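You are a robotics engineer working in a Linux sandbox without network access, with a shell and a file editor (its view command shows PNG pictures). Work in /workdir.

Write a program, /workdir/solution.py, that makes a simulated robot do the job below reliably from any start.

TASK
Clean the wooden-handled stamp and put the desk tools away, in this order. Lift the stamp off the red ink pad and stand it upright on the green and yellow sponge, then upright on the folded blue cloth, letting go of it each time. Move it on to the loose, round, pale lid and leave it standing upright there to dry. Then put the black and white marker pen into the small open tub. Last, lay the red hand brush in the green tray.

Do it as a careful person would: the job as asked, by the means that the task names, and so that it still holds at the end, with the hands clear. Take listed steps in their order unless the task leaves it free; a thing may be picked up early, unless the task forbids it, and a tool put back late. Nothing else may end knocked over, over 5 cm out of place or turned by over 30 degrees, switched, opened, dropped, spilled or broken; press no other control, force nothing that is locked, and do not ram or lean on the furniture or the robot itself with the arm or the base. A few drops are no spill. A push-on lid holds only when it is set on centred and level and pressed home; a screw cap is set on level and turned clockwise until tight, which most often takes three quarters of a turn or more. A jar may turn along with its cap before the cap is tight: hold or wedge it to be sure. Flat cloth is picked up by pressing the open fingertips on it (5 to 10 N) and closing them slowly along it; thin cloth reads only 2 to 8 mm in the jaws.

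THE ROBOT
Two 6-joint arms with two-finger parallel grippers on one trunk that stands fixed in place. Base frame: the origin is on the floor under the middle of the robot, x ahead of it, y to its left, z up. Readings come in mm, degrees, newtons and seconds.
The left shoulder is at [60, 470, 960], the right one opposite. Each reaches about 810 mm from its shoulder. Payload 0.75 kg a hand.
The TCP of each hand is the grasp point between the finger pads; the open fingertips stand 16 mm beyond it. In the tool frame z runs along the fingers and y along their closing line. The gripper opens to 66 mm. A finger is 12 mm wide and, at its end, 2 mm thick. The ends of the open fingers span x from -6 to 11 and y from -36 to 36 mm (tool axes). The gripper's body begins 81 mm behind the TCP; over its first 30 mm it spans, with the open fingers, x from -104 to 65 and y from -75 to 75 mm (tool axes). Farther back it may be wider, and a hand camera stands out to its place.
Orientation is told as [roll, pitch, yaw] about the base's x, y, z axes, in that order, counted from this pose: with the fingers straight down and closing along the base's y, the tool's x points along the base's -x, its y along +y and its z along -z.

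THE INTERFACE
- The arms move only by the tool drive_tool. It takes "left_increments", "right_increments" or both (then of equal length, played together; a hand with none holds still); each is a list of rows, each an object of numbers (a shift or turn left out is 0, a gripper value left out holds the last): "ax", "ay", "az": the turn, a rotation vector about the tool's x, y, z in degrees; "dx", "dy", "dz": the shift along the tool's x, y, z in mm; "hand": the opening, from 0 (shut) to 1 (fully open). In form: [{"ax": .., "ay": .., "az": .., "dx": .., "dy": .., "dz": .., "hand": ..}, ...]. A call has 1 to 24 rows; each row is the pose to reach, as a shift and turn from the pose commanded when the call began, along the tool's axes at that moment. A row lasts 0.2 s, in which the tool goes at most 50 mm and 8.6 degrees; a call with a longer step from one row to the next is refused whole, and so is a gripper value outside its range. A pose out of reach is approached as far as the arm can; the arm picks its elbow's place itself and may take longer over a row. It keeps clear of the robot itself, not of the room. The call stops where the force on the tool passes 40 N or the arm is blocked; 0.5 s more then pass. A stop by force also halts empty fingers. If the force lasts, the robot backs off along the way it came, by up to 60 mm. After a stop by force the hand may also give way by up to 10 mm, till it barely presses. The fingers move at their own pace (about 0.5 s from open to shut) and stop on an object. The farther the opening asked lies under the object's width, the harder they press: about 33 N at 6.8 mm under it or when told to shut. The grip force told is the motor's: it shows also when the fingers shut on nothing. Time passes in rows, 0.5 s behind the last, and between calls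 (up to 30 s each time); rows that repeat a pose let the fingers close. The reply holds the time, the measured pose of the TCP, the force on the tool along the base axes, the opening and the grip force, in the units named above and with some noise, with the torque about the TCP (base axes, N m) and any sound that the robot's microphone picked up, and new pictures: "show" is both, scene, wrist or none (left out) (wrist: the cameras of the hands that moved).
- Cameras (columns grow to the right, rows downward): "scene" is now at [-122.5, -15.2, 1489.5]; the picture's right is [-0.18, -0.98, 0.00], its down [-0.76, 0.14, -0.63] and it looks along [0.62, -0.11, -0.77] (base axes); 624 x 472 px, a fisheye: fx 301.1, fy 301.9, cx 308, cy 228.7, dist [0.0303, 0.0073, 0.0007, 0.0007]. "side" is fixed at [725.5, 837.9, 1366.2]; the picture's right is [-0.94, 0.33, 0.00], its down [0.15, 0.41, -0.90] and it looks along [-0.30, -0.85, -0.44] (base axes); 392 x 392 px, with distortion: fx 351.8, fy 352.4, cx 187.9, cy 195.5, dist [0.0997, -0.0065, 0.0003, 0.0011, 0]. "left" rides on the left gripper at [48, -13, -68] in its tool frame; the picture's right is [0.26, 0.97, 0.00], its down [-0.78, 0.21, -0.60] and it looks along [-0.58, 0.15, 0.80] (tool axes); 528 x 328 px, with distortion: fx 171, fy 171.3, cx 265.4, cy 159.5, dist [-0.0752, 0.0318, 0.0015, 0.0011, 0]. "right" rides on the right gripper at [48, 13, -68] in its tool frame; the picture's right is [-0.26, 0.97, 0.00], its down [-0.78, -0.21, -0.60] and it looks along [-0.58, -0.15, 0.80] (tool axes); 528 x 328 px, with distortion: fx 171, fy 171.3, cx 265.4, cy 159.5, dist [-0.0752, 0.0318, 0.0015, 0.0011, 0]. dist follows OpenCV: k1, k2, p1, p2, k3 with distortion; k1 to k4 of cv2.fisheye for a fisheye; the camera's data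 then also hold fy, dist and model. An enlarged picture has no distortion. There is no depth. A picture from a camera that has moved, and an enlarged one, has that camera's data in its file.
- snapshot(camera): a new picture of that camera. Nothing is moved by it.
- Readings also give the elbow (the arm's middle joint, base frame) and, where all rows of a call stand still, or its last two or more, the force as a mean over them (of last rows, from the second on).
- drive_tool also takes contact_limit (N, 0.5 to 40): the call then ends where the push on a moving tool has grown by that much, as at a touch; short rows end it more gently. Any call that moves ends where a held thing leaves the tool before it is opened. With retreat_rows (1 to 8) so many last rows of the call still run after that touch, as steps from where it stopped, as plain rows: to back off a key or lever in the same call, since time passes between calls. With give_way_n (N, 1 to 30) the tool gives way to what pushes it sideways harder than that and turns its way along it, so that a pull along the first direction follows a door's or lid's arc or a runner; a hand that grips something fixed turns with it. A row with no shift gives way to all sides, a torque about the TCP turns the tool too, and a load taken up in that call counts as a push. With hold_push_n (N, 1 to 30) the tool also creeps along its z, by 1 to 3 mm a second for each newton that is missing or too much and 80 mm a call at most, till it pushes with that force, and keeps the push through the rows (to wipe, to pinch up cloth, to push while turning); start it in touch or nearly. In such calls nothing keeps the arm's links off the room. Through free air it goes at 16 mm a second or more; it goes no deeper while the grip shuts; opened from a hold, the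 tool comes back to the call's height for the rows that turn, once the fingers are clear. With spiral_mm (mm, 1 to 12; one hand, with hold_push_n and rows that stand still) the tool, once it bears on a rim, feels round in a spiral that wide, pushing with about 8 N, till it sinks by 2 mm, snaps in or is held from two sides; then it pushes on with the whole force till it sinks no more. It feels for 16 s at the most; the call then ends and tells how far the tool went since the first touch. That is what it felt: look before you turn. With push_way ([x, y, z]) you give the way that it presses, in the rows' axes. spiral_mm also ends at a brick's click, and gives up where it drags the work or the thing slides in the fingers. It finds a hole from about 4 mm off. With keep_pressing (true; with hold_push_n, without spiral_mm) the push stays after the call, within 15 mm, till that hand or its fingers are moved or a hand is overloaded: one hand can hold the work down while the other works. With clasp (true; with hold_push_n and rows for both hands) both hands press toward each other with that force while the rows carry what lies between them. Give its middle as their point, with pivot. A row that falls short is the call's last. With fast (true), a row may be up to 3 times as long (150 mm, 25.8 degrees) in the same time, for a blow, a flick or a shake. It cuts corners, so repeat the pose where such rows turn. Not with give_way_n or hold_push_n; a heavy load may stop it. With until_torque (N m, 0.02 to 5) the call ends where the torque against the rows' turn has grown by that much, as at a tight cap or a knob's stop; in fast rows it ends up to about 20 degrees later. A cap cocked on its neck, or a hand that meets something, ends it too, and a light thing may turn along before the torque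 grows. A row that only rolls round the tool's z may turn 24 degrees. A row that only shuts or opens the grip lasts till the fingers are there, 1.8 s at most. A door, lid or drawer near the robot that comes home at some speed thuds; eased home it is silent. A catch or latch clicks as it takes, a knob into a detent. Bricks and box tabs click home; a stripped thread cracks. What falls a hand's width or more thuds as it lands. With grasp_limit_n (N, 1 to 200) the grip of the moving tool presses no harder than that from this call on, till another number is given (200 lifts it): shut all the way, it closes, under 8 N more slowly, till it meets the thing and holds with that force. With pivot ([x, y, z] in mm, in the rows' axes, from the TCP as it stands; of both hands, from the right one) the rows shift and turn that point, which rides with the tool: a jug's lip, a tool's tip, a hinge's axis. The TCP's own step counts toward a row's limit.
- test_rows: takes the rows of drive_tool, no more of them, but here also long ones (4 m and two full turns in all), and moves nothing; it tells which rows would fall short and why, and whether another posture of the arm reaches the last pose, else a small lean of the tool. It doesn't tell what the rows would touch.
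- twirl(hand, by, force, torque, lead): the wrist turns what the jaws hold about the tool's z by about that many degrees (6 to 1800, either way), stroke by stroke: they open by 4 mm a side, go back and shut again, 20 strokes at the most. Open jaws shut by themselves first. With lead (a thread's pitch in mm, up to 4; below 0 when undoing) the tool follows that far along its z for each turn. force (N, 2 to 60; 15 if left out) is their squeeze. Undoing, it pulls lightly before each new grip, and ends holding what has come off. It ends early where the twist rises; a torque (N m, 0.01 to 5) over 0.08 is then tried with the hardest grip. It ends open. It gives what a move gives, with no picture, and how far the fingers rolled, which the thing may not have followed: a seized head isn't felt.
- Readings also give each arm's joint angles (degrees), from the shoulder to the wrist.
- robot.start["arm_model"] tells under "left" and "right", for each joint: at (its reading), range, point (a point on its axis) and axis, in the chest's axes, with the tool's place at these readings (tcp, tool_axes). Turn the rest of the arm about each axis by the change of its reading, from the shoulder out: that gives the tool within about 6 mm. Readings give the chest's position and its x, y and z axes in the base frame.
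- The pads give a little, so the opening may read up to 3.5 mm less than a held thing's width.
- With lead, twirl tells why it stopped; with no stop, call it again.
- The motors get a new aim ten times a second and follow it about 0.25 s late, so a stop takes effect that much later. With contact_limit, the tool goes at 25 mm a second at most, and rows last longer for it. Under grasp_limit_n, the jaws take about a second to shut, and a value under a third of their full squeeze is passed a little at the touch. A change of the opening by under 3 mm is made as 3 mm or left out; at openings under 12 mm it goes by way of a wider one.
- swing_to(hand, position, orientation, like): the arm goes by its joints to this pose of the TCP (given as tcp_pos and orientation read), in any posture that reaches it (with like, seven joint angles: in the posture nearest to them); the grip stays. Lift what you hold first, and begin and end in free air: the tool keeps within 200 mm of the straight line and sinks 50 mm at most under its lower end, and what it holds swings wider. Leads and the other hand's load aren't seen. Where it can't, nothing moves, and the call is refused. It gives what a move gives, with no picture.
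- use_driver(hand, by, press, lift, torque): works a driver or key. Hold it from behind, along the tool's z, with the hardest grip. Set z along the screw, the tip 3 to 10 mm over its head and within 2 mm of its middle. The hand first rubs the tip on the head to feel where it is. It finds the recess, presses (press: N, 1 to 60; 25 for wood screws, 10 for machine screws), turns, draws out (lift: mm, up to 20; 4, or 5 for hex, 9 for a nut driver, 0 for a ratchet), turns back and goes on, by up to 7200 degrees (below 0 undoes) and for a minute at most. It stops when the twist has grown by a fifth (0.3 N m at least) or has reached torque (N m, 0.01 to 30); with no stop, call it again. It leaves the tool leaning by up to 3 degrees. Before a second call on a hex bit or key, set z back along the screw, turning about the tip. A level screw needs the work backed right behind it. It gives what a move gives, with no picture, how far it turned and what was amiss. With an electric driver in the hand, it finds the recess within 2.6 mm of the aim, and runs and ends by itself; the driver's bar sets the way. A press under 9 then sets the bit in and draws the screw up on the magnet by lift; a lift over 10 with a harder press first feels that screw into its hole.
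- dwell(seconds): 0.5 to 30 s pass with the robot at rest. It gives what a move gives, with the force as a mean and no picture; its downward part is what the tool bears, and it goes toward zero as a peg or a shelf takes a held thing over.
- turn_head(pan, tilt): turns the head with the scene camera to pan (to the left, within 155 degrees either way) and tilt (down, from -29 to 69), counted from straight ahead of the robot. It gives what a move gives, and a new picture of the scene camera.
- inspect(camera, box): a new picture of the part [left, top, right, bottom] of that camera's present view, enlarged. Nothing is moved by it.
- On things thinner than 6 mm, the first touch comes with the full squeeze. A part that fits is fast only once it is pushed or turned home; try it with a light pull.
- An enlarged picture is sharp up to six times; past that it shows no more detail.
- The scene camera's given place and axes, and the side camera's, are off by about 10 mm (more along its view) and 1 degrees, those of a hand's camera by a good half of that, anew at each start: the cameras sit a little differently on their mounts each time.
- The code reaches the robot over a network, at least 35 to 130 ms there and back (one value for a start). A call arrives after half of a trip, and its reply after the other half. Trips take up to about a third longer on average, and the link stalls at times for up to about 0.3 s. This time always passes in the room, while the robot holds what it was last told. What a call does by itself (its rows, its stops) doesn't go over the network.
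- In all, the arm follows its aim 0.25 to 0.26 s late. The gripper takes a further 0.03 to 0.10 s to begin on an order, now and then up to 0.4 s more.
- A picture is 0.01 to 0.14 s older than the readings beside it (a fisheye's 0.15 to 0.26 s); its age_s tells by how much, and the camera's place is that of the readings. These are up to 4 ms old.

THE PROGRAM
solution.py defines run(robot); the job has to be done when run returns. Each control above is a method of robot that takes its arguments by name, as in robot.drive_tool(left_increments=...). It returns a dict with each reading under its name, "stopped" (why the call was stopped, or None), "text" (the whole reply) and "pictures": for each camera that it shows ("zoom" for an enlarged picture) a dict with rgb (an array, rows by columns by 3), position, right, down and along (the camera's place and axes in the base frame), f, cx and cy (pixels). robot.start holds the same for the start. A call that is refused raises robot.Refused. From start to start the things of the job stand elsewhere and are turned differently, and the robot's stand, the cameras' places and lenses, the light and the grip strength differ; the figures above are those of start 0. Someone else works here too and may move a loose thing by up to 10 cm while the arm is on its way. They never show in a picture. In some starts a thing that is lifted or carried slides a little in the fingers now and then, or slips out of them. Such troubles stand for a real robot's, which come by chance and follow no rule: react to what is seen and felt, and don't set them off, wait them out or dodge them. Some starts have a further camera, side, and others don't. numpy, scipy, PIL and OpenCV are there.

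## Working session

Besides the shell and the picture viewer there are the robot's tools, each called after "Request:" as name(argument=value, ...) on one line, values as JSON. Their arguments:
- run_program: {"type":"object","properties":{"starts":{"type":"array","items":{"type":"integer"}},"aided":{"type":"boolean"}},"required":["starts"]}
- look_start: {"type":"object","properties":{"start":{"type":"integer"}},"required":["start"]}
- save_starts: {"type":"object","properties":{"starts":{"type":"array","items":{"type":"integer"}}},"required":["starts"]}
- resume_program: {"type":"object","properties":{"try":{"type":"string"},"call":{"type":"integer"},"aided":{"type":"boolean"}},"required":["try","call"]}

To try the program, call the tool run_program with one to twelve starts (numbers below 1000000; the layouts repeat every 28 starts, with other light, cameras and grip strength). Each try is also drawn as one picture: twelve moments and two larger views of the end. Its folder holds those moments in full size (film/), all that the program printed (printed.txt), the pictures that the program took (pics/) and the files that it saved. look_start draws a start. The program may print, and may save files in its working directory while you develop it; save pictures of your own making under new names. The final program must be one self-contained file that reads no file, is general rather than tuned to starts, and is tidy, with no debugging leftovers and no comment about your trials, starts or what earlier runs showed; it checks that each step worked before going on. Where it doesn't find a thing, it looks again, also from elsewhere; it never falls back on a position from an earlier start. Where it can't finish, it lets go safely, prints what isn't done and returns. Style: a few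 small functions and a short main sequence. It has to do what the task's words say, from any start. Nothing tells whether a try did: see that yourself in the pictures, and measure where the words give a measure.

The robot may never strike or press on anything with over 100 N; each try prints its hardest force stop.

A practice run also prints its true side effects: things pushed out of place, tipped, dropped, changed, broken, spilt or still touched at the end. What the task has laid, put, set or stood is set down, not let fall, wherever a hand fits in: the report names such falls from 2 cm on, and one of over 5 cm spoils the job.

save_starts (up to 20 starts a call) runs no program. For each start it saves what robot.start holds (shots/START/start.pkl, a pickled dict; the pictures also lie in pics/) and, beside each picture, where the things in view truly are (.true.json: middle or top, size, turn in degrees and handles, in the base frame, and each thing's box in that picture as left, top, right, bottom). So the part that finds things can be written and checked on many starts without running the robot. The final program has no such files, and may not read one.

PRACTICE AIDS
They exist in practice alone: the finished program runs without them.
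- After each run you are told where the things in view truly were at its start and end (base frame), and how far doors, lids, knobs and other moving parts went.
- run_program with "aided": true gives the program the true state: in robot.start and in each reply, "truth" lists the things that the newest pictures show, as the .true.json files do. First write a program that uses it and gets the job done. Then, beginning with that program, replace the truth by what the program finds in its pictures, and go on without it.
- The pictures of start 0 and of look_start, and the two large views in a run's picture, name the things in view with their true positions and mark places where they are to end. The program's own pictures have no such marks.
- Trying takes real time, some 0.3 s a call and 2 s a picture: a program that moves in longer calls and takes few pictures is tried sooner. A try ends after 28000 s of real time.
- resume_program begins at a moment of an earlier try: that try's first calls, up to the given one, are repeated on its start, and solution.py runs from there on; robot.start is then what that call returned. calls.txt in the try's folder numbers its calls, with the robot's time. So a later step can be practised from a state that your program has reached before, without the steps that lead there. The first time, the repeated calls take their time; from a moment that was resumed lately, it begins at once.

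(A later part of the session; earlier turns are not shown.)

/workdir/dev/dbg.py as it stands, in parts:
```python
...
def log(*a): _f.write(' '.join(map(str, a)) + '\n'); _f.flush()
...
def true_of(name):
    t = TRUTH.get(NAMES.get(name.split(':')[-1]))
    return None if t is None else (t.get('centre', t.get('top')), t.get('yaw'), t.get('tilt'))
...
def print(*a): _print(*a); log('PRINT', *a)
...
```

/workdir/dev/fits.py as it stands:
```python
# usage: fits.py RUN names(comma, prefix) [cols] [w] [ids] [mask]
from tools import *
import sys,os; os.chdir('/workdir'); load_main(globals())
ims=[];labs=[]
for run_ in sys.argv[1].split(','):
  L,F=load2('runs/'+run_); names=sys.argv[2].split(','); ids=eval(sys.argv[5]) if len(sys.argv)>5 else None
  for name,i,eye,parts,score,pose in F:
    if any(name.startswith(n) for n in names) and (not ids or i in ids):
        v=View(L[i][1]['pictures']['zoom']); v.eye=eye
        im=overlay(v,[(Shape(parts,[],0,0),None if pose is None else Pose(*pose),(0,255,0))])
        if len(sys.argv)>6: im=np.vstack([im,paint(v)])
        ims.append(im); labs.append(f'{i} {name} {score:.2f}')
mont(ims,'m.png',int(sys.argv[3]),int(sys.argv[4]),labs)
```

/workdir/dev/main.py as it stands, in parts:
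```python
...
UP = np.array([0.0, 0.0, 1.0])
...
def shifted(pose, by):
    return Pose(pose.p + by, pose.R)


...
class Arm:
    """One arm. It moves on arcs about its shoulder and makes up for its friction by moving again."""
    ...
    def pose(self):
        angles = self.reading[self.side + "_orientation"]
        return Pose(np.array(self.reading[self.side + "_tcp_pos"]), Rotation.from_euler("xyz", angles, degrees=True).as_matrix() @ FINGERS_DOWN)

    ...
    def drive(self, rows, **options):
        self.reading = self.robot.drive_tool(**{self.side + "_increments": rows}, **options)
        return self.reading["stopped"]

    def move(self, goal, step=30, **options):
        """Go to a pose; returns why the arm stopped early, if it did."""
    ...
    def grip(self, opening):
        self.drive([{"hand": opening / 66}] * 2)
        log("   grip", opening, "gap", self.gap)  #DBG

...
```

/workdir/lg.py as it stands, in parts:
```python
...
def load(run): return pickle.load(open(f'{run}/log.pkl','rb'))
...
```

```bash
cd /workdir && sed -n 296,326p dev/main.py; echo ------; cat runs/009_start8/dbg.txt | cut -c1-190 | head -230
```

```text
    def move(self, goal, step=30, **options):
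        """Go to a pose; returns why the arm stopped early, if it did."""
        origin = self.pose
        start, end = self.to_polar(origin), self.to_polar(self.within_reach(goal))
        probe = [self.from_polar(q) for q in np.linspace(start, end, 11)]
        hops = [relative(b, a) for a, b in zip(probe, probe[1:])]
        count = 10 * max(max(np.linalg.norm(hop.p) / step, np.degrees(Rotation.from_matrix(hop.R).magnitude()) / 6) for hop in hops)
        path = [self.from_polar(q) for q in [*np.linspace(start, end, int(count) + 2)[1:], end]]
        while path:
            hops = [relative(pose, origin) for pose in path[:24]]
            rows = [[*hop.p, *Rotation.from_matrix(hop.R).as_rotvec(degrees=True)] for hop in hops]
            stopped = self.drive([dict(zip(("dx", "dy", "dz", "ax", "ay", "az"), map(float, row))) for row in rows], **options)
            if stopped:
                log("   STOP", stopped[:110])  #DBG
                log_move(self, goal)  #DBG
                return stopped
            origin, path = path[:24][-1], path[24:]
        log_move(self, goal)  #DBG

    def go(self, goal, tolerance=40):
        """Move through free air until the tool is near enough to a pose."""
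        for _ in range(4):
            if self.move(goal):
                raise Mishap("the arm was stopped on its way")
            if np.linalg.norm(self.pose.p - goal.p) < tolerance:
                break

    def rise(self, height):
        if self.pose.p[2] < height - 15:
            self.move(shifted(self.pose, (height - self.pose.p[2]) * UP))
------
   m#2 park<clear_views l t=4 [ 311  537 1156] e [ 4.3  0.7 -3.8] [-1  0  0] F [12  1  9] gap 66.0 J [-16 -16  88   1 108   0]
   m#4 park<clear_views r t=11 [  15 -729 1148] e [ -0.5  -7.8 -12.4] [ 2 -1  0] F [ -2 -13   9] gap 66.0 J [-100  -14   89    0  108    0]
   fit#5 stamp 0.60 ([426, 289, 874], 87) ([424.0, 296.0, 913.0], -90.0, 0)
   fit#6 pen 0.88 ([385, -118, 860], 93) ([381.0, -114.0, 869.0], 92.0, 0)
   fit#7 brush 0.90 ([384, -380, 860], -100) ([383.0, -387.0, 899.0], 79.0, 0)
   fit#5 sponge 1.00 ([737, 354, 860], 47) ([735.0, 362.0, 876.0], None, None)
   fit#5 cloth 0.98 ([662, 148, 860], 44) ([666.0, 156.0, 870.0], 133.0, 0)
   fit#6 tub 0.92 ([432, 16, 860], -3) ([428.0, 21.0, 894.0], 112.0, 0)
   fit#5 lid 1.00 ([444, 130, 860], 4) ([440.0, 136.0, 865.0], -90.0, 0)
   fit#6 tray 0.92 ([627, -289, 860], 98) ([619.0, -284.0, 864.0], -83.0, None)
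   fit#8 stamp 0.66 ([425, 288, 874], 85) ([424.0, 296.0, 913.0], -90.0, 0)
   options [(60, 'l', 0), (29, 'l', 1), (16, 'l', 2), (20, 'l', 3), (591, 'r', 0), (530, 'r', 1), (475, 'r', 2), (431, 'r', 3)]
== stamp sponge left 2
   m#9 go<pick l t=23 [ 338  331 1079] e [-2.3  0.  -1.2] [1 0 0] F [10 -4  7] gap 66.0 J [ 27 -28 118  -1  60   1]
   m#10 go<pick l t=24 [ 339  331 1020] e [-1.4  0.2  6.5] [ 0 -1  0] F [-1 -3  7] gap 66.0 J [ 27 -27 129   0  47   0]
   fit#11 tips 0.49 ([341, 333, 1016], 154) [-1.2 -2.8 -4.5] 
   fit#11 hand:stamp 0.85 ([422, 295, 869], 91) [-3.7  6.8 -5. ] ([424.0, 296.0, 913.0], -90.0, 0)
   m#12 go<pick l t=26 [384 314 966] e [-0.2 -0.2  0.6] [0 0 0] F [2 0 7] gap 66.0 J [ 26 -19 143   3   6  -3]
   fit#13 tips 0.40 ([389, 314, 962], 154) [-0.6 -2.7 -5.9] 
   fit#13 hand:stamp 0.68 ([424, 298, 871], 92) [1.9 2.9 2. ] ([424.0, 296.0, 913.0], -90.0, 0)
   grip 66 gap 66.0
   m#15 go<pick l t=28 [401 310 946] e [-4.8  1.6 -6. ] [0 1 0] F [-10   5   1] gap 66.0 J [ 25 -13 142   2   2  -1]
   m#16 go<pick l t=29 [407 308 954] e [ 1.3 -0.2  1.2] [0 0 0] F [-10   4  -2] gap 66.0 J [ 25 -12 140   1   2  -1]
   m#17 go<pick l t=30 [420 302 939] e [ 0.5  0.5 -0.8] [0 0 0] F [-11   5   0] gap 66.0 J [ 25  -8 139   0  -1   0]
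   m#18 go<pick l t=31 [429 299 931] e [ 1.2  1.4 -0.4] [0 0 0] F [-10   6   1] gap 66.0 J [ 25  -5 138   2  -3  -2]
   grip 0 gap 28.1
   truth grasped stamp ([425.0, 297.0, 913.0], -90.0, 0)
   m#20 rise<pick l t=34 [ 430  298 1012] e [ -0.6  -0.8 -12.9] [1 1 0] F [  2   1 -10] gap 28.1 J [ 25 -14 128   0  17   1]
   truth lifted stamp ([424.0, 296.0, 993.0], -89.0, 1)
   m#21 go<put l t=37 [ 737  353 1041] e [-0.7 -4.6 15.8] [-1 -1  0] F [-26   4  -6] gap 28.1 J [10 36 56  1 33  0]
   m#22 go<put l t=38 [740 357 995] e [ 1.5 -0.7  5.4] [0 0 0] F [ 6 -1  6] gap 28.1 J [ 9 38 62  0 26 -1]
   m#23 go<put l t=40 [739 358 991] e [0.6 0.8 1.5] [0 0 0] F [ 3 -3  6] gap 28.1 J [ 9 38 62  1 26 -1]
   fit#24 sponge 1.00 ([736, 353, 860], 48) ([735.0, 362.0, 876.0], None, None)
   fit#24 held:stamp 0.19 ([740, 346, 934], 105) [ 1.9 -8.4  0. ] [-1. -2. -2.] ([735.0, 355.0, 972.0], -74.0, 4)
   truth hover stamp ([735.0, 355.0, 972.0], -74.0, 4)
   m#25 go<touch_down l t=41 [738 358 971] e [ 0.6  1.7 -0.6] [0 0 0] F [ 2 -1  6] gap 28.1 J [ 9 39 65  1 23 -1]
   STOP stopped in row 14 (left hand): the force on the tool changed by as much as was asked; the commanded pose now l
   m#26 touch_down<put l t=44 [740 357 948] e [ 2.4  0.6 16.8] [ 0 -1  0] F [1 0 0] gap 28.1 J [ 9 40 67  2 18 -2]
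   truth down stamp ([737.0, 353.0, 930.0], -75.0, 5)
   grip 60.1 gap 60.1
   m#28 let_go<put l t=46 [ 698  364 1002] e [  3.   -1.1 -12.4] [0 1 0] F [21 -4 -2] gap 60.1 J [ 9 28 76  2 21 -2]
   grip 66 gap 66.0
   m#30 rise<let_go l t=50 [ 694  364 1065] e [-2.9  0.7 -4.7] [0 0 0] F [-2  1 -9] gap 66.0 J [ 9 26 68  2 33 -2]
   truth left stamp ([741.0, 354.0, 931.0], -76.0, 0)
   truth left sponge ([735.0, 363.0, 876.0], None, None)
   fit#31 sponge 0.62 ([734, 354, 860], 47) ([735.0, 363.0, 876.0], None, None)
   fit#32 stamp 0.74 ([743, 347, 892], 103) ([741.0, 354.0, 931.0], -76.0, 0)
   offset [ 1.1 11.2]
   fit#33 stamp 0.75 ([743, 347, 892], 104) ([741.0, 354.0, 931.0], -76.0, 0)
   options [(110, 'l', 0), (46, 'l', 1), (22, 'l', 2), (26, 'l', 3), (617, 'r', 0), (555, 'r', 1), (501, 'r', 2), (456, 'r', 3)]
== stamp cloth left 2
   m#34 go<pick l t=54 [ 647  366 1056] e [-3.   2.3 23.8] [ 0 -2  0] F [-22   5  -9] gap 66.0 J [10 27 58  0 62  0]
   fit#35 tips 0.45 ([650, 368, 1050], 170) [-0.7 -3.  -6. ] 
   fit#35 hand:stamp 0.63 ([738, 352, 884], 104) [-5.7  4.9 -8.2] ([741.0, 354.0, 931.0], -76.0, 0)
   m#36 go<pick l t=55 [705 357 986] e [ 2.8 -3.   5.6] [0 0 0] F [ 3 -1  6] gap 66.0 J [10 32 71  0 27  0]
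   m#37 go<pick l t=56 [703 360 975] e [ 0.7 -0.1 -4.9] [0 0 0] F [ 8 -2  6] gap 66.0 J [10 32 73  0 25  0]
   fit#38 tips 0.49 ([707, 362, 971], 170) [-1.1 -3.1 -5.2] 
   fit#38 hand:stamp 0.40 ([740, 357, 889], 107) [1.8 4.9 5.2] ([741.0, 354.0, 931.0], -76.0, 0)
   grip 66 gap 66.0
   m#40 go<pick l t=58 [718 360 969] e [-2.3  0.3 -1.5] [0 0 0] F [-22   3  -3] gap 66.0 J [ 9 36 68  0 27  0]
   m#41 go<pick l t=59 [736 359 957] e [ 0.1  1.6 -0.1] [0 0 0] F [-17   3   0] gap 66.0 J [ 9 40 62 -1 28  1]
   m#42 go<pick l t=60 [746 356 950] e [ 1.5 -0.1  0.5] [0 0 0] F [-25   4  -2] gap 66.0 J [ 9 43 58  0 28  0]
   grip 0 gap 28.2
   truth grasped stamp ([742.0, 353.0, 931.0], -77.0, 1)
   m#44 rise<pick l t=63 [745 356 992] e [ -1.5   0.5 -33.2] [0 2 0] F [ 0  0 -9] gap 28.2 J [ 9 43 50  0 40  0]
   truth lifted stamp ([740.0, 354.0, 973.0], -76.0, 3)
   m#45 rise<put l t=64 [ 746  356 1031] e [0.7 0.  5.6] [0 0 0] F [-6  0 -9] gap 28.2 J [ 9 43 42  0 47  0]
   m#46 go<put l t=67 [ 663  150 1025] e [-0.5  2.3  0.3] [1 0 0] F [ 25 -13   3] gap 28.2 J [28 35 62  0 29 -1]
   m#47 go<put l t=68 [ 663  148 1008] e [-0.6 -0.1 29.4] [-1 -2  0] F [ 5 -1  7] gap 28.2 J [28 35 66 -1 22  1]
   m#48 go<put l t=69 [662 145 978] e [-1.5 -2.9 -0.9] [0 0 0] F [ 3 -3  5] gap 28.2 J [28 37 67  1 20 -1]
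   fit#49 cloth 0.75 ([661, 148, 860], 44) ([666.0, 156.0, 870.0], 133.0, 0)
   fit#49 held:stamp 0.29 ([665, 136, 919], 88) [ 4.3 -8.4  0.1] [3. 2. 1.] ([657.0, 142.0, 958.0], -96.0, 5)
   m#50 go<put l t=70 [656 158 950] e [  1.2  -0.4 -28.2] [1 2 0] F [ 22 -12  -3] gap 28.2 J [28 36 74  2 14 -3]
   m#51 go<put l t=71 [656 158 978] e [ 0.3  0.1 -0.1] [0 0 0] F [ 21 -10  -2] gap 28.2 J [28 34 74  2 14 -2]
   fit#52 cloth 0.74 ([661, 149, 860], 44) ([666.0, 156.0, 870.0], 133.0, 0)
   fit#52 held:stamp 0.27 ([661, 150, 920], 87) [0.1 1.  0.1] [ 2.  1. -2.] ([652.0, 155.0, 959.0], -96.0, 8)
   truth hover stamp ([652.0, 155.0, 959.0], -96.0, 8)
   m#53 go<touch_down l t=72 [654 159 969] e [0.5 0.2 9.4] [ 0 -1  0] F [15 -8  0] gap 28.2 J [28 34 78  6  7 -6]
   STOP stopped in row 8 (left hand): the force on the tool changed by as much as was asked; the commanded pose now li
   m#54 touch_down<put l t=74 [653 159 967] e [ 0.1  0.2 47.1] [-1 -2  0] F [-2 -1 -1] gap 28.2 J [28 34 79  8  5 -8]
   STOP stopped in row 2 (left hand): the force on the tool changed by as much as was asked; the commanded pose now li
   m#55 touch_down<put l t=75 [652 160 965] e [-1.   1.1 45.1] [-1 -1  0] F [-2  2  0] gap 28.2 J [28 34 79  6  6 -6]
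   STOP stopped in row 4 (left hand): the force on the tool changed by as much as was asked; the commanded pose now li
   m#56 touch_down<put l t=76 [652 160 964] e [-1.   1.5 44.7] [-1 -1  0] F [-10   3  -2] gap 28.2 J [28 34 79  4  6 -4]
   truth down stamp ([649.0, 155.0, 945.0], -96.0, 11)
   grip 60.2 gap 60.2
   m#58 let_go<put l t=80 [ 614  181 1016] e [ 4.5 -1.5 -9.8] [1 0 0] F [18 -8 -2] gap 60.2 J [27 22 88  2  9 -2]
   grip 66 gap 66.0
   m#60 rise<let_go l t=83 [ 610  181 1063] e [-3.6  0.8 -7.3] [1 1 0] F [-1  1 -9] gap 66.0 J [28 19 82  0 19  0]
   truth left stamp ([656.0, 151.0, 919.0], -96.0, 0)
   truth left cloth ([666.0, 156.0, 870.0], 133.0, 0)
   fit#61 cloth 0.90 ([661, 148, 860], 44) ([666.0, 156.0, 870.0], 133.0, 0)
   fit#62 stamp 0.87 ([660, 146, 880], 84) ([656.0, 151.0, 919.0], -96.0, 0)
   offset [2.5 0.8]
   fit#63 stamp 0.90 ([659, 146, 880], 85) ([656.0, 151.0, 919.0], -96.0, 0)
   options [(53, 'l', 0), (22, 'l', 1), (22, 'l', 2), (25, 'l', 3), (295, 'r', 0), (233, 'r', 1), (177, 'r', 2), (152, 'r', 3)]
== stamp lid left 2
   m#64 go<pick l t=86 [ 574  192 1042] e [-1.6  0.7 22.6] [-1 -2  0] F [-18  11  -7] gap 66.0 J [28 24 66  0 58  0]
   fit#65 tips 0.50 ([577, 193, 1037], 152) [-1.2 -2.4 -5.8] 
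   fit#65 hand:stamp 0.87 ([659, 148, 864], 85) [ -0.5   2.6 -15.8] ([656.0, 151.0, 919.0], -96.0, 0)
   m#66 go<pick l t=87 [633 162 963] e [ 1.1 -3.4  3.7] [0 0 0] F [ 4 -3  6] gap 66.0 J [28 32 75  0 22  0]
   fit#67 tips 0.36 ([638, 162, 958], 153) [-0.7 -2.6 -6.6] 
   fit#67 hand:stamp 0.72 ([656, 156, 877], 86) [-3.2  7.3 13.1] ([656.0, 151.0, 919.0], -96.0, 0)
   grip 66 gap 66.0
   m#69 go<pick l t=90 [641 167 953] e [-1.8  1.4 -4.8] [0 1 0] F [-19   9  -2] gap 66.0 J [28 34 74  0 23 -1]
   m#70 go<pick l t=90 [643 167 955] e [-0.   1.9 -2.8] [0 0 0] F [-12   6   0] gap 66.0 J [28 34 73  0 23  0]
   m#71 go<pick l t=91 [644 167 957] e [ 0.9  1.6 -1.1] [0 0 0] F [-14   9   0] gap 66.0 J [28 34 73  0 23  0]
   m#72 go<pick l t=92 [655 157 950] e [-0.9 -1.1  4.5] [0 0 0] F [-21   9  -1] gap 66.0 J [28 38 68  0 24  0]
   m#73 go<pick l t=94 [665 152 938] e [ 0.2 -1.4 -0.2] [0 0 0] F [-20  11  -2] gap 66.0 J [28 41 65  0 24  0]
   grip 0 gap 27.1
   truth grasped stamp ([657.0, 151.0, 920.0], -96.0, 0)
   m#75 rise<pick l t=96 [667 152 994] e [  2.2  -0.8 -31.4] [1 2 0] F [-2  1 -9] gap 27.1 J [28 40 54  0 38  0]
   truth lifted stamp ([659.0, 151.0, 976.0], -95.0, 2)
   m#76 rise<put l t=97 [ 668  152 1027] e [ 0.8 -0.4  1.8] [0 0 0] F [-3  1 -8] gap 27.1 J [28 40 48  0 44  0]
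   m#77 go<put l t=100 [ 446  132 1035] e [ 0.1  1.5 10.3] [ 0 -1  0] F [ 13 -10   0] gap 27.1 J [ 41   1 112  -2   7   2]
   m#78 go<put l t=101 [446 130 982] e [-0.5 -1.1 15.3] [-1 -2  0] F [ 2 -1  7] gap 27.1 J [ 42   7 118   1  -4  -1]
   m#79 go<put l t=102 [445 130 967] e [-1.5 -1.2  0.1] [0 0 0] F [0 1 4] gap 27.1 J [ 42   8 118  -1  -4   1]
   fit#80 lid 0.63 ([445, 130, 860], 2) ([440.0, 136.0, 865.0], -90.0, 0)
   fit#80 held:stamp 0.44 ([444, 119, 909], 72) [ 1.2 -9.8  0.3] [-4. -8.  0.] ([438.0, 128.0, 949.0], -111.0, 8)
   m#81 go<put l t=103 [444 132 961] e [-7.7 -2.7 -5.8] [-3 -4  0] F [-10   9  -1] gap 27.1 J [ 41   8 117  -4   0   4]
   m#82 go<put l t=104 [451 135 968] e [-1.  -0.1  0.4] [0 0 0] F [-10   8  -2] gap 27.1 J [ 40   9 112   6  10  -6]
   fit#83 lid 0.76 ([444, 129, 860], 3) ([440.0, 136.0, 865.0], -90.0, 0)
   fit#83 held:stamp 0.28 ([446, 130, 909], 71) [2.1 0.4 0. ] [-0. -1. -2.] ([443.0, 135.0, 949.0], -110.0, 0)
   truth hover stamp ([443.0, 135.0, 949.0], -110.0, 0)
   m#84 go<touch_down l t=106 [454 133 955] e [4.  0.4 6. ] [ 0 -1  0] F [3 0 6] gap 27.1 J [ 40  10 112   6   8  -6]
   STOP stopped in row 12 (left hand): the force on the tool changed by as much as was asked; the commanded pose now l
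   m#85 touch_down<put l t=108 [452 134 926] e [ 2.5  1.2 17.2] [0 0 0] F [ 0  0 -2] gap 27.1 J [ 40  13 114   9   3  -9]
   truth down stamp ([444.0, 134.0, 908.0], -110.0, 0)
   grip 59.1 gap 59.2
   m#87 let_go<put l t=111 [422 160 993] e [ 2.6 -2.3 -1.7] [0 0 0] F [ 12 -10  -3] gap 59.2 J [ 40   0 116   3  16  -4]
   grip 66 gap 66.0
   m#89 rise<let_go l t=114 [ 419  162 1063] e [-2.4  1.7 -7.1] [0 1 0] F [ -1  -2 -10] gap 66.0 J [ 40  -5 107   2  31  -3]
   truth left stamp ([444.0, 134.0, 908.0], -110.0, 0)
   truth left lid ([440.0, 135.0, 865.0], -90.0, 0)
   fit#90 lid 0.79 ([444, 129, 860], -3) ([440.0, 135.0, 865.0], -90.0, 0)
   fit#91 stamp 0.90 ([447, 129, 869], 70) ([444.0, 134.0, 908.0], -110.0, 0)
   offset [3. 0.]
   fit#92 pen 0.78 ([385, -118, 860], 92) ([381.0, -114.0, 869.0], 92.0, 0)
   options [(197, 'l', 0), (109, 'l', 1), (41, 'r', 0), (25, 'r', 1)]
== pen tub right 1
   m#93 park<transfer l t=118 [ 304  540 1156] e [-2.2  3.9 -3.7] [-2  0  0] F [  1  -1 -10] gap 66.0 J [-18 -17  89   2 108  -2]
   m#95 go<pick r t=128 [ 386 -150 1068] e [ -0.3   0.4 -11.5] [-2  1  0] F [-16 -17 -12] gap 66.0 J [ 45  22  58  -1 102 -48]
   m#96 go<pick r t=129 [ 388 -145  988] e [ 1.7  5.2 -7.4] [0 1 0] F [12 13  6] gap 66.0 J [ 44  22  74   0  85 -48]
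   fit#97 tips 0.30 ([390, -147, 982], -86) [-1.8  1.5 -6. ] 
   fit#97 hand:pen 0.85 ([384, -120, 852], 91) [-1.2 -1.6 -8.3] ([381.0, -114.0, 869.0], 92.0, 0)
   m#98 go<pick r t=131 [383 -81 933] e [-0.3 -3.8  8.8] [0 0 0] F [-13 -17  -3] gap 66.0 J [ 50  32  68   0  80 -40]
   m#99 go<pick r t=132 [384 -76 926] e [0.3 1.1 0.9] [0 0 0] F [-11 -14   0] gap 66.0 J [ 50  33  68   0  79 -40]
   fit#100 tips 0.31 ([385, -78, 921], -89) [-1.9  0.7 -5. ] 
   fit#100 hand:pen 0.57 ([382, -111, 848], 90) [-1.8  8.9 -4.1] ([381.0, -114.0, 869.0], 92.0, 0)
   grip 38 gap 38.0
   m#102 go<pick r t=134 [385 -68 902] e [2.9 0.9 3.3] [0 0 0] F [-1 -2  3] gap 38.0 J [ 51  36  67   0  77 -40]
   m#103 go<pick r t=135 [383 -69 898] e [ 0.9 -0.3 -1.2] [0 0 0] F [5 7 5] gap 38.0 J [ 51  36  68   0  76 -39]
   m#104 go<touch_down r t=136 [381 -69 891] e [-0.6  0.2  1.9] [0 0 0] F [ 0 -1  4] gap 38.0 J [ 51  36  69   0  75 -39]
   STOP stopped in row 3 (right hand): the force on the tool changed by as much as was asked; the commanded pose now l
   m#105 touch_down<pick r t=137 [380 -70 887] e [-2.3 -0.7 38.3] [0 0 0] F [-4 -4 -3] gap 38.0 J [ 52  36  70   0  75 -39]
   STOP stopped in row 1 (right hand): the force on the tool changed by as much as was asked; the commanded pose now l
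   m#106 touch_down<pick r t=138 [379 -71 888] e [-3.2 -1.9 38.8] [-1  0  0] F [-2 -2  0] gap 38.0 J [ 52  36  70   0  75 -39]
   grip 0 gap 14.4
   truth grasped pen ([379.0, -115.0, 869.0], 91.0, 8)
   STOP stopped in row 3 (right hand): the held thing left the tool; the commanded pose is now the measured one
   m#108 rise<pick r t=141 [378 -70 925] e [ -0.4   0.1 -95.3] [-1  1  0] F [4 6 2] gap 0.0 J [ 52  36  63   0  84 -39]
   truth lifted pen ([378.0, -115.0, 869.0], 91.0, 0)
PRINT pen to tub: the pen is not in the hand
   grip 32.0 gap 32.0
   m#110 let_go<transfer r t=143 [ 379  -70 1012] e [-0.9 -1.4 -2.6] [0 0 0] F [-12 -17 -11] gap 32.0 J [ 52  36  46   0 101 -39]
   grip 66 gap 66.0
   m#112 rise<let_go r t=146 [ 381  -67 1057] e [  2.2   2.9 -13.2] [ 3 -3  0] F [ -3  -5 -10] gap 66.0 J [ 52  35  38   0 105 -39]
   m#114 park<transfer r t=153 [  11 -734 1138] e [ -4.3 -12.6 -21.8] [ 3 -2  0] F [ -3 -14   9] gap 66.0 J [-101  -13   89    1  108   -2]
   fit#115 pen 0.78 ([382, -119, 860], 91) ([378.0, -115.0, 869.0], 91.0, 0)
   options [(195, 'l', 0), (108, 'l', 1), (40, 'r', 0), (24, 'r', 1)]
== pen tub right 1
   m#117 go<pick r t=163 [ 386 -151 1070] e [  3.3   0.  -10. ] [-2  1 -1] F [-15 -17 -12] gap 66.0 J [ 45  22  58  -1 102 -46]
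   m#118 go<pick r t=165 [ 386 -148  984] e [  3.1   2.6 -11.2] [-1  1  0] F [16 15  5] gap 66.0 J [ 45  22  75   0  85 -47]
   fit#119 tips 0.29 ([387, -150, 978], -88) [-1.7  1.1 -5.6] 
   fit#119 hand:pen 0.86 ([382, -120, 850], 89) [-0.3 -1.  -9.8] ([378.0, -115.0, 869.0], 91.0, 0)
   m#120 go<pick r t=166 [381 -81 936] e [-1.5 -3.8 12.3] [ 1 -1  0] F [-14 -16  -2] gap 66.0 J [ 50  31  69   0  79 -39]
   m#121 go<pick r t=167 [381 -76 924] e [-1.4  1.6  0.2] [0 0 0] F [-10 -14   0] gap 66.0 J [ 51  33  68   0  79 -38]
   fit#122 tips 0.34 ([382, -78, 918], -90) [-2.4  1.3 -5.4] 
   fit#122 hand:pen 0.59 ([379, -112, 849], 89) [-3.   8.2 -1.5] ([378.0, -115.0, 869.0], 91.0, 0)
   grip 38 gap 38.0
   m#124 go<pick r t=170 [381 -69 905] e [1.8 0.5 4.1] [ 1 -1  0] F [4 3 7] gap 38.0 J [ 51  34  69   0  76 -38]
   m#125 go<pick r t=170 [378 -71 896] e [-0.8 -1.6 -4.6] [0 1 0] F [-14 -19  -3] gap 38.0 J [ 51  35  69   0  76 -38]
   m#126 go<pick r t=172 [378 -70 896] e [-1.5 -0.2 -4.1] [-1  0  0] F [-6 -8 -1] gap 38.0 J [ 52  35  69   0  76 -38]
   m#127 go<pick r t=172 [379 -68 898] e [-0.2  1.9 -2.5] [0 0 0] F [5 6 1] gap 38.0 J [ 52  35  68   0  76 -38]
   m#128 go<touch_down r t=173 [380 -68 893] e [0.2 1.8 2.6] [0 0 0] F [ 9 11  4] gap 38.0 J [ 52  35  70   0  75 -38]
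   STOP stopped in row 8 (right hand): the force on the tool changed by as much as was asked; the commanded pose now l
   m#129 touch_down<pick r t=176 [380 -69 886] e [ 0.7  0.5 35.7] [ 0 -1  0] F [-11 -13  -4] gap 38.0 J [ 52  36  71   0  73 -38]
   STOP stopped in row 2 (right hand): the force on the tool changed by as much as was asked; the commanded pose now l
   m#130 touch_down<pick r t=177 [379 -70 886] e [ 0.1 -0.2 35.9] [0 0 0] F [-7 -8 -2] gap 38.0 J [ 52  36  70   0  74 -38]
   grip 0 gap 15.5
   truth grasped pen ([380.0, -114.0, 869.0], 91.0, 14)
   m#132 rise<pick r t=180 [ 382  -68 1007] e [  2.3   1.5 -13.2] [-1  1  0] F [ -6  -7 -10] gap 15.2 J [ 51  35  48   0  98 -38]
   truth lifted pen ([382.0, -113.0, 989.0], 92.0, 18)
   m#133 go<put r t=182 [ 433   33 1056] e [-2.8  0.1  3.7] [0 0 1] F [15 15  3] gap 15.2 J [ 45  25  72  46  40 -58]
   m#134 go<put r t=183 [ 436   32 1052] e [-0.  -0.7 -0.1] [0 0 0] F [14 14  3] gap 15.2 J [ 45  25  73  46  38 -59]
   fit#135 tub 0.90 ([432, 16, 860], -2) ([428.0, 21.0, 894.0], 112.0, 0)
   fit#135 held:pen 0.03 ([441, 21, 1007], 80) [  2.3 -20.   -1.3] [-5. -1. -2.] ([442.0, 17.0, 1008.0], 79.0, 57)
   truth hover pen ([442.0, 17.0, 1008.0], 79.0, 57)
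   STOP stopped in row 4 (right hand): the held thing left the tool; the commanded pose is now the measured one
   m#136 go<touch_down r t=185 [ 436   33 1011] e [ 0.5  0.7 21.3] [ 2 -1  0] F [0 1 1] gap 0.0 J [ 45  27  80  57  33 -72]
PRINT pen to tub: the arm was stopped on its way
   grip 32.0 gap 32.0
   m#138 let_go<transfer r t=188 [ 428   -9 1065] e [ 2.   3.4 -9.6] [0 1 0] F [14 14  0] gap 32.0 J [ 42  18  83  52  39 -67]
   grip 66 gap 66.0
   m#141 park<transfer r t=198 [   6 -729 1150] e [ -9.3  -7.9 -10.1] [ 3 -2  0] F [ 1  0 -8] gap 66.0 J [-103  -14   87    2  110   -2]
   fit#142 pen 0.67 ([488, 83, 860], 9) ([486.0, 89.0, 869.0], 9.0, 144)
   options [(82, 'l', 0), (83, 'l', 1), (196, 'r', 0), (209, 'r', 1)]
== pen tub left 0
Traceback (most recent call last):
  File "solution.py", line 686, in run
    try: _run(Recorder(robot))
         ~~~~^^^^^^^^^^^^^^^^^
  File "solution.py", line 645, in run
    if not transfer(desk, name, target):
           ~~~~~~~~^^^^^^^^^^^^^^^^^^^^
  File "solution.py", line 625, in transfer
    put(desk, arm, name, target, *pick(desk, arm, name, choice))
                                  ~~~~^^^^^^^^^^^^^^^^^^^^^^^^^
  File "solution.py", line 534, in pick
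    arm.go(above)
    ~~~~~~^^^^^^^
  File "solution.py", line 319, in go
    if self.move(goal):
       ~~~~~~~~~^^^^^^
  File "solution.py", line 300, in move
    start, end = self.to_polar(origin), self.to_polar(self.within_reach(goal))
                                        ~~~~~~~~~~~~~^^^^^^^^^^^^^^^^^^^^^^^^^
  File "solution.py", line 281, in to_polar
    lean = Rotation.align_vectors([axes[:, 2]], [UP])[0]
           ~~~~~~~~~~~~~~~~~~~~~~^^^^^^^^^^^^^^^^^^^^
```

```bash
cd /workdir && cat > dev/exp.sh <<'EOF'
#!/bin/bash
# usage: exp.sh expfile  -> solution.py = main + exp (overrides run) + dbg
cd /workdir/dev; cat main.py $1 dbg.py > ../solution.py
EOF
chmod +x dev/exp.sh
cat > dev/x1.py <<'EOF'

def run(robot):
    side = 'left' if robot.start['left_finger_gap'] < 60 else 'right'
    arm = Arm(robot, side, 1 if side == 'left' else -1, 15)
    name = 'stamp' if side == 'left' else 'pen'
    print(np.round(arm.pose.p, 1), arm.reading[side+'_ft_force'])
    for k in range(4):
        t0 = arm.reading['time']
        arm.drive([{}] * 8, hold_push_n=2, push_way=(-UP @ arm.pose.R).tolist())
        r = arm.reading
        print(k, 'dt %.1f' % (r['time'] - t0), np.round(arm.pose.p, 1), r[side+'_ft_force'], true_of(name), r['stopped'])
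        if k == 0: print(r['text'][:600])
    arm.grip(0 if side == 'right' else 60)
    print(np.round(arm.pose.p, 1), arm.gap, arm.reading[side+'_ft_force'], true_of(name))
    arm.move(shifted(arm.pose, 60 * UP), step=10)
    print(np.round(arm.pose.p, 1), arm.gap, arm.reading[side+'_ft_force'], true_of(name))
EOF
dev/exp.sh x1.py; sed -n '50,58p;102,108p' runs/009_start8/calls.txt | cut -c1-160
```

```text
50 69.9 s drive_tool
51 70.9 s drive_tool
52 70.9 s inspect
53 72.0 s drive_tool
54 74.2 s drive_tool
55 75.1 s drive_tool
56 76.5 s drive_tool
57 78.5 s drive_tool
58 79.8 s drive_tool
102 134.1 s drive_tool
103 135.1 s drive_tool
104 136.0 s drive_tool
105 137.1 s drive_tool
106 137.9 s drive_tool
107 139.1 s drive_tool
108 140.6 s drive_tool
```

Request:
resume_program(try="009_start8", call=53, aided=true)

```text
start 8: the program ran to its end; ended at 82 s after 6 calls; force stops 0; side effects: none; picture: runs/010_start8/film.png
truly, at the start (base frame, mm): rubber stamp middle [424.0, 296.0, 913.0], turned -90.0 degrees; sponge middle [735.0, 362.0, 876.0]; folded cleaning cloth middle [666.0, 156.0, 870.0], turned 133.0 degrees; lid middle [440.0, 136.0, 865.0], turned -90.0 degrees; marker pen middle [381.0, -114.0, 869.0], turned 92.0 degrees; tub top [428.0, 21.0, 864.0], turned 112.0 degrees; hand brush middle [383.0, -387.0, 899.0], turned 79.0 degrees; display tray top [619.0, -284.0, 864.0], turned -83.0 degrees; small bowl cover tub middle [428.0, 21.0, 894.0], turned 112.0 degrees; ink pad middle [460.0, 296.0, 868.0], turned -90.0 degrees
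truly, at the end (base frame, mm): rubber stamp middle [661.0, 152.0, 919.0], turned -96.0 degrees; sponge middle [735.0, 362.0, 876.0]; folded cleaning cloth middle [666.0, 156.0, 870.0], turned 133.0 degrees; lid middle [440.0, 136.0, 865.0], turned -90.0 degrees; marker pen middle [381.0, -114.0, 869.0], turned 92.0 degrees; tub top [428.0, 21.0, 864.0], turned 112.0 degrees; hand brush middle [383.0, -387.0, 899.0], turned 79.0 degrees; display tray top [619.0, -284.0, 864.0], turned -83.0 degrees; front carton flap middle [844.0, 255.0, 1007.0], turned to 128.0 degrees (shut 0.0, open 150.0); small bowl cover tub middle [428.0, 21.0, 894.0], turned 112.0 degrees; ink pad middle [461.0, 299.0, 868.0], turned -90.0 degrees; handle bag roll middle [902.0, 257.0, 890.0], turned -90.0 degrees; handle bag roll middle [929.0, 257.0, 935.0], turned -90.0 degrees; right carton flap middle [955.0, 81.0, 1010.0], turned to 112.0 degrees (shut 0.0, open 150.0); open carton middle [955.0, 255.0, 916.0], turned -90.0 degrees; empty label core middle [680.0, 476.0, 891.0], turned -90.0 degrees
truly, parts that move: top bench drawer slides from 0 (shut) to 400 (open) mm: 0 at the start, 0 to 0 on the way, 0 at the end; front carton flap turns from 0 (shut) to 150 (open) degrees: 128 at the start, 128 to 128 on the way, 128 at the end; left carton flap turns from 0 (shut) to 150 (open) degrees: 108 at the start, 108 to 108 on the way, 108 at the end; clear key slides from 0 (shut) to 4 (open) mm: -0 at the start, -0 to -0 on the way, -0 at the end; right carton flap turns from 0 (shut) to 150 (open) degrees: 112 at the start, 112 to 112 on the way, 112 at the end
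[653.6 158.3 969.1] [15.3, -7.9, -0.1]
0 dt 2.2 [653.7 158.2 963.3] [4.3, -0.5, 5.3] ([651.0, 154.0, 944.0], -96.0, 13) None
time: 74.2
left_tcp_pos: [653.7, 158.2, 963.3]
left_orientation: [0.2, -63.0, -28.4]
left_ft_force: [4.3, -0.5, 5.3]
left_mean force: [8.5, -4.31, 2.85]
left_wrist_torque: [0.2, 0.28, -0.07]
left_finger_gap: 28.2
left_gripper_force: 20.1
left_joint angles: [27.5, 34.2, 0.0, 79.5, 10.3, 3.4, -10.7]
left_elbow: [253.2, 369.2, 1175.1]
right_tcp_pos: [15.0, -725.4, 1148.0]
right_orientation: [0.4, 2.5, -100.0]
right_ft_force: [-0.6, -0.6, 0.5]
right_mean force: [-0.31, -0.75, 0.42]
right_wrist_torque: [0.0, -0.04, 0.02]
right_finger_gap: 66.0
right_gripper_force: 0.2
right_joint angles: [-100.3, -
1 dt 2.3 [655.2 158.9 943. ] [3.9, 0.3, 4.6] ([653.0, 156.0, 923.0], -96.0, 13) None
2 dt 0.7 [655.1 158.9 942.8] [3.9, 1.2, 4.3] ([653.0, 156.0, 923.0], -96.0, 13) None
3 dt 0.8 [655.1 158.9 942.8] [3.5, 0.0, 4.2] ([653.0, 156.0, 923.0], -96.0, 13) None
[654.7 158.9 942.6] 59.8 [-4.8, -0.1, -0.9] ([661.0, 152.0, 919.0], -96.0, 0)
[652.7 159.8 968.1] 59.8 [-0.9, 2.3, -9.4] ([661.0, 152.0, 919.0], -96.0, 0)
```

Request:
resume_program(try="009_start8", call=104, aided=true)

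```text
start 8: the program ran to its end; ended at 148 s after 6 calls; force stops 0; side effects: marker is still touched; picture: runs/011_start8/film.png
truly, at the start (base frame, mm): rubber stamp middle [424.0, 296.0, 913.0], turned -90.0 degrees; sponge middle [735.0, 362.0, 876.0]; folded cleaning cloth middle [666.0, 156.0, 870.0], turned 133.0 degrees; lid middle [440.0, 136.0, 865.0], turned -90.0 degrees; marker pen middle [381.0, -114.0, 869.0], turned 92.0 degrees; tub top [428.0, 21.0, 864.0], turned 112.0 degrees; hand brush middle [383.0, -387.0, 899.0], turned 79.0 degrees; display tray top [619.0, -284.0, 864.0], turned -83.0 degrees; small bowl cover tub middle [428.0, 21.0, 894.0], turned 112.0 degrees; ink pad middle [460.0, 296.0, 868.0], turned -90.0 degrees
truly, at the end (base frame, mm): rubber stamp middle [444.0, 134.0, 908.0], turned -110.0 degrees; sponge middle [735.0, 362.0, 876.0]; folded cleaning cloth middle [666.0, 156.0, 870.0], turned 133.0 degrees; lid middle [440.0, 135.0, 865.0], turned -90.0 degrees; marker pen middle [378.0, -117.0, 904.0], turned 92.0 degrees; tub top [428.0, 21.0, 864.0], turned 112.0 degrees; hand brush middle [383.0, -387.0, 899.0], turned 79.0 degrees; display tray top [619.0, -284.0, 864.0], turned -83.0 degrees; small bowl cover tub middle [428.0, 21.0, 894.0], turned 112.0 degrees; display tray middle [619.0, -284.0, 880.0], turned -83.0 degrees; ink pad middle [461.0, 299.0, 868.0], turned -90.0 degrees; delivery note middle [570.0, 496.0, 860.0], turned -90.0 degrees; right cupboard door middle [394.0, -141.0, 469.0], turned to 0.0 degrees (shut 0.0, open 105.0)
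truly, parts that move: front carton flap turns from 0 (shut) to 150 (open) degrees: 128 at the start, 128 to 128 on the way, 128 at the end; right carton flap turns from 0 (shut) to 150 (open) degrees: 112 at the start, 112 to 112 on the way, 112 at the end; right cupboard door turns from 0 (shut) to 105 (open) degrees: 0 at the start, 0 to 0 on the way, 0 at the end
[381.1 -68.5 890.8] [0.5, -0.4, 4.1]
0 dt 2.2 [381.5 -67.7 882. ] [2.9, 4.2, 6.1] ([381.0, -114.0, 869.0], 92.0, 0) None
time: 138.2
left_tcp_pos: [302.8, 540.1, 1160.0]
left_orientation: [-2.3, -0.3, 15.4]
left_ft_force: [3.5, 0.3, 0.0]
left_mean force: [3.48, 0.76, 0.43]
left_wrist_torque: [0.0, 0.05, 0.02]
left_finger_gap: 66.0
left_gripper_force: 0.0
left_joint angles: [-18.0, -17.3, 0.0, 88.7, 2.5, 108.4, -1.9]
left_elbow: [29.0, 460.1, 1264.0]
right_tcp_pos: [381.5, -67.7, 882.0]
right_orientation: [-0.3, -0.1, 90.3]
right_ft_force: [2.9, 4.2, 6.1]
right_mean force: [2.68, 2.5, 5.73]
right_wrist_torque: [-0.39, 0.15, 0.06]
right_finger_gap: 38.0
right_gripper_force: 0.1
right_joint angles: [51.4, 36.5, 0.0
1 dt 2.2 [381.4 -68.  875.7] [9.6, 9.8, 13.7] ([381.0, -114.0, 869.0], 92.0, 0) None
2 dt 2.1 [381.2 -68.  875.8] [6.5, 7.3, 12.3] ([381.0, -114.0, 869.0], 92.0, 0) None
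3 dt 2.2 [381.2 -68.  875.8] [5.1, 5.4, 11.5] ([381.0, -114.0, 869.0], 92.0, 0) None
[383.  -67.8 875.6] 19.1 [6.9, 7.0, 9.8] ([382.0, -114.0, 869.0], 91.0, 0)
[378.7 -70.8 909.1] 19.1 [-1.7, -1.7, -9.4] ([378.0, -117.0, 904.0], 92.0, 3)
```

```bash
cd /workdir && python3 - <<'EOF'
import pickle
for r in ('010_start8','011_start8'):
    L,F=pickle.load(open(f'runs/{r}/log.pkl','rb'))
    for n,rep,kw in L[1:5]:
        t=[l for l in rep['text'].split('\n') if not l.startswith(('left_','right_','chest','head'))]
        s='left' if r[2]=='0' else 'right'
        print(r,t,rep[s+'_joint angles'],rep[s+'_mean force'] if s+'_mean force' in rep else None, [k for k in rep if not k.startswith(('left','right'))])
EOF
cat runs/010_start8/calls.txt | tail -7; python3 dev/fits.py 009_start5,009_start8 held 4 480; 
```

```text
010_start8 ['time: 74.2', "left joints allow a turn about the tool's z of: [180.0, -200.0]"] [27.5, 34.2, 0.0, 79.5, 10.3, 3.4, -10.7] [8.5, -4.31, 2.85] ['stopped', 'text', 'time', 'chest position', 'chest axes', 'head pan, tilt', 'truth', 'pictures']
010_start8 ['time: 76.5', "left hand out of reach, approached as far as the arm can: row 8 (row 8: the arm can't take that pose from this posture; short by 0.0 mm and 0.0 degrees)", "left joints allow a turn about the tool's z of: [150.0, -350.0]"] [27.6, 36.1, 0.0, 80.4, 18.6, 0.3, -19.0] [3.9, -0.26, 4.89] ['stopped', 'text', 'time', 'chest position', 'chest axes', 'head pan, tilt', 'truth', 'pictures']
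010_start8 ['time: 77.2', "left hand out of reach, approached as far as the arm can: row 1 (row 1: the arm can't take that pose from this posture; short by 0.0 mm and 0.0 degrees)", "left joints allow a turn about the tool's z of: [0.0, -350.0]"] [27.6, 36.1, 0.0, 80.5, 19.0, 0.3, -19.4] None ['stopped', 'text', 'time', 'chest position', 'chest axes', 'head pan, tilt', 'truth', 'pictures']
010_start8 ['time: 78.0', "left hand out of reach, approached as far as the arm can: row 1 (row 1: the arm can't take that pose from this posture; short by 0.0 mm and 0.0 degrees)", "left joints allow a turn about the tool's z of: [0.0, 0.0]"] [27.6, 36.1, 0.0, 80.5, 19.0, 0.3, -19.4] None ['stopped', 'text', 'time', 'chest position', 'chest axes', 'head pan, tilt', 'truth', 'pictures']
011_start8 ['time: 138.2', "right joints allow a turn about the tool's z of: [210.0, -130.0]"] [51.4, 36.5, 0.0, 69.8, -0.2, 73.5, -38.8] [2.68, 2.5, 5.73] ['stopped', 'text', 'time', 'chest position', 'chest axes', 'head pan, tilt', 'truth', 'pictures']
011_start8 ['time: 140.4', "right joints allow a turn about the tool's z of: [210.0, -130.0]"] [51.4, 36.8, 0.0, 70.5, -0.2, 72.5, -38.7] [3.91, 3.83, 7.32] ['stopped', 'text', 'time', 'chest position', 'chest axes', 'head pan, tilt', 'truth', 'pictures']
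011_start8 ['time: 142.5', "right joints allow a turn about the tool's z of: [210.0, -130.0]"] [51.5, 36.8, 0.0, 70.5, -0.2, 72.5, -38.7] [4.5, 4.66, 8.5] ['stopped', 'text', 'time', 'chest position', 'chest axes', 'head pan, tilt', 'truth', 'pictures']
011_start8 ['time: 144.7', "right joints allow a turn about the tool's z of: [210.0, -130.0]"] [51.5, 36.8, 0.0, 70.5, -0.2, 72.4, -38.7] [3.05, 3.51, 8.59] ['stopped', 'text', 'time', 'chest position', 'chest axes', 'head pan, tilt', 'truth', 'pictures']
53 72.0 s drive_tool
54 74.2 s drive_tool
55 76.5 s drive_tool
56 77.2 s drive_tool
57 78.0 s drive_tool
58 79.6 s drive_tool
59 81.5 s drive_tool
```

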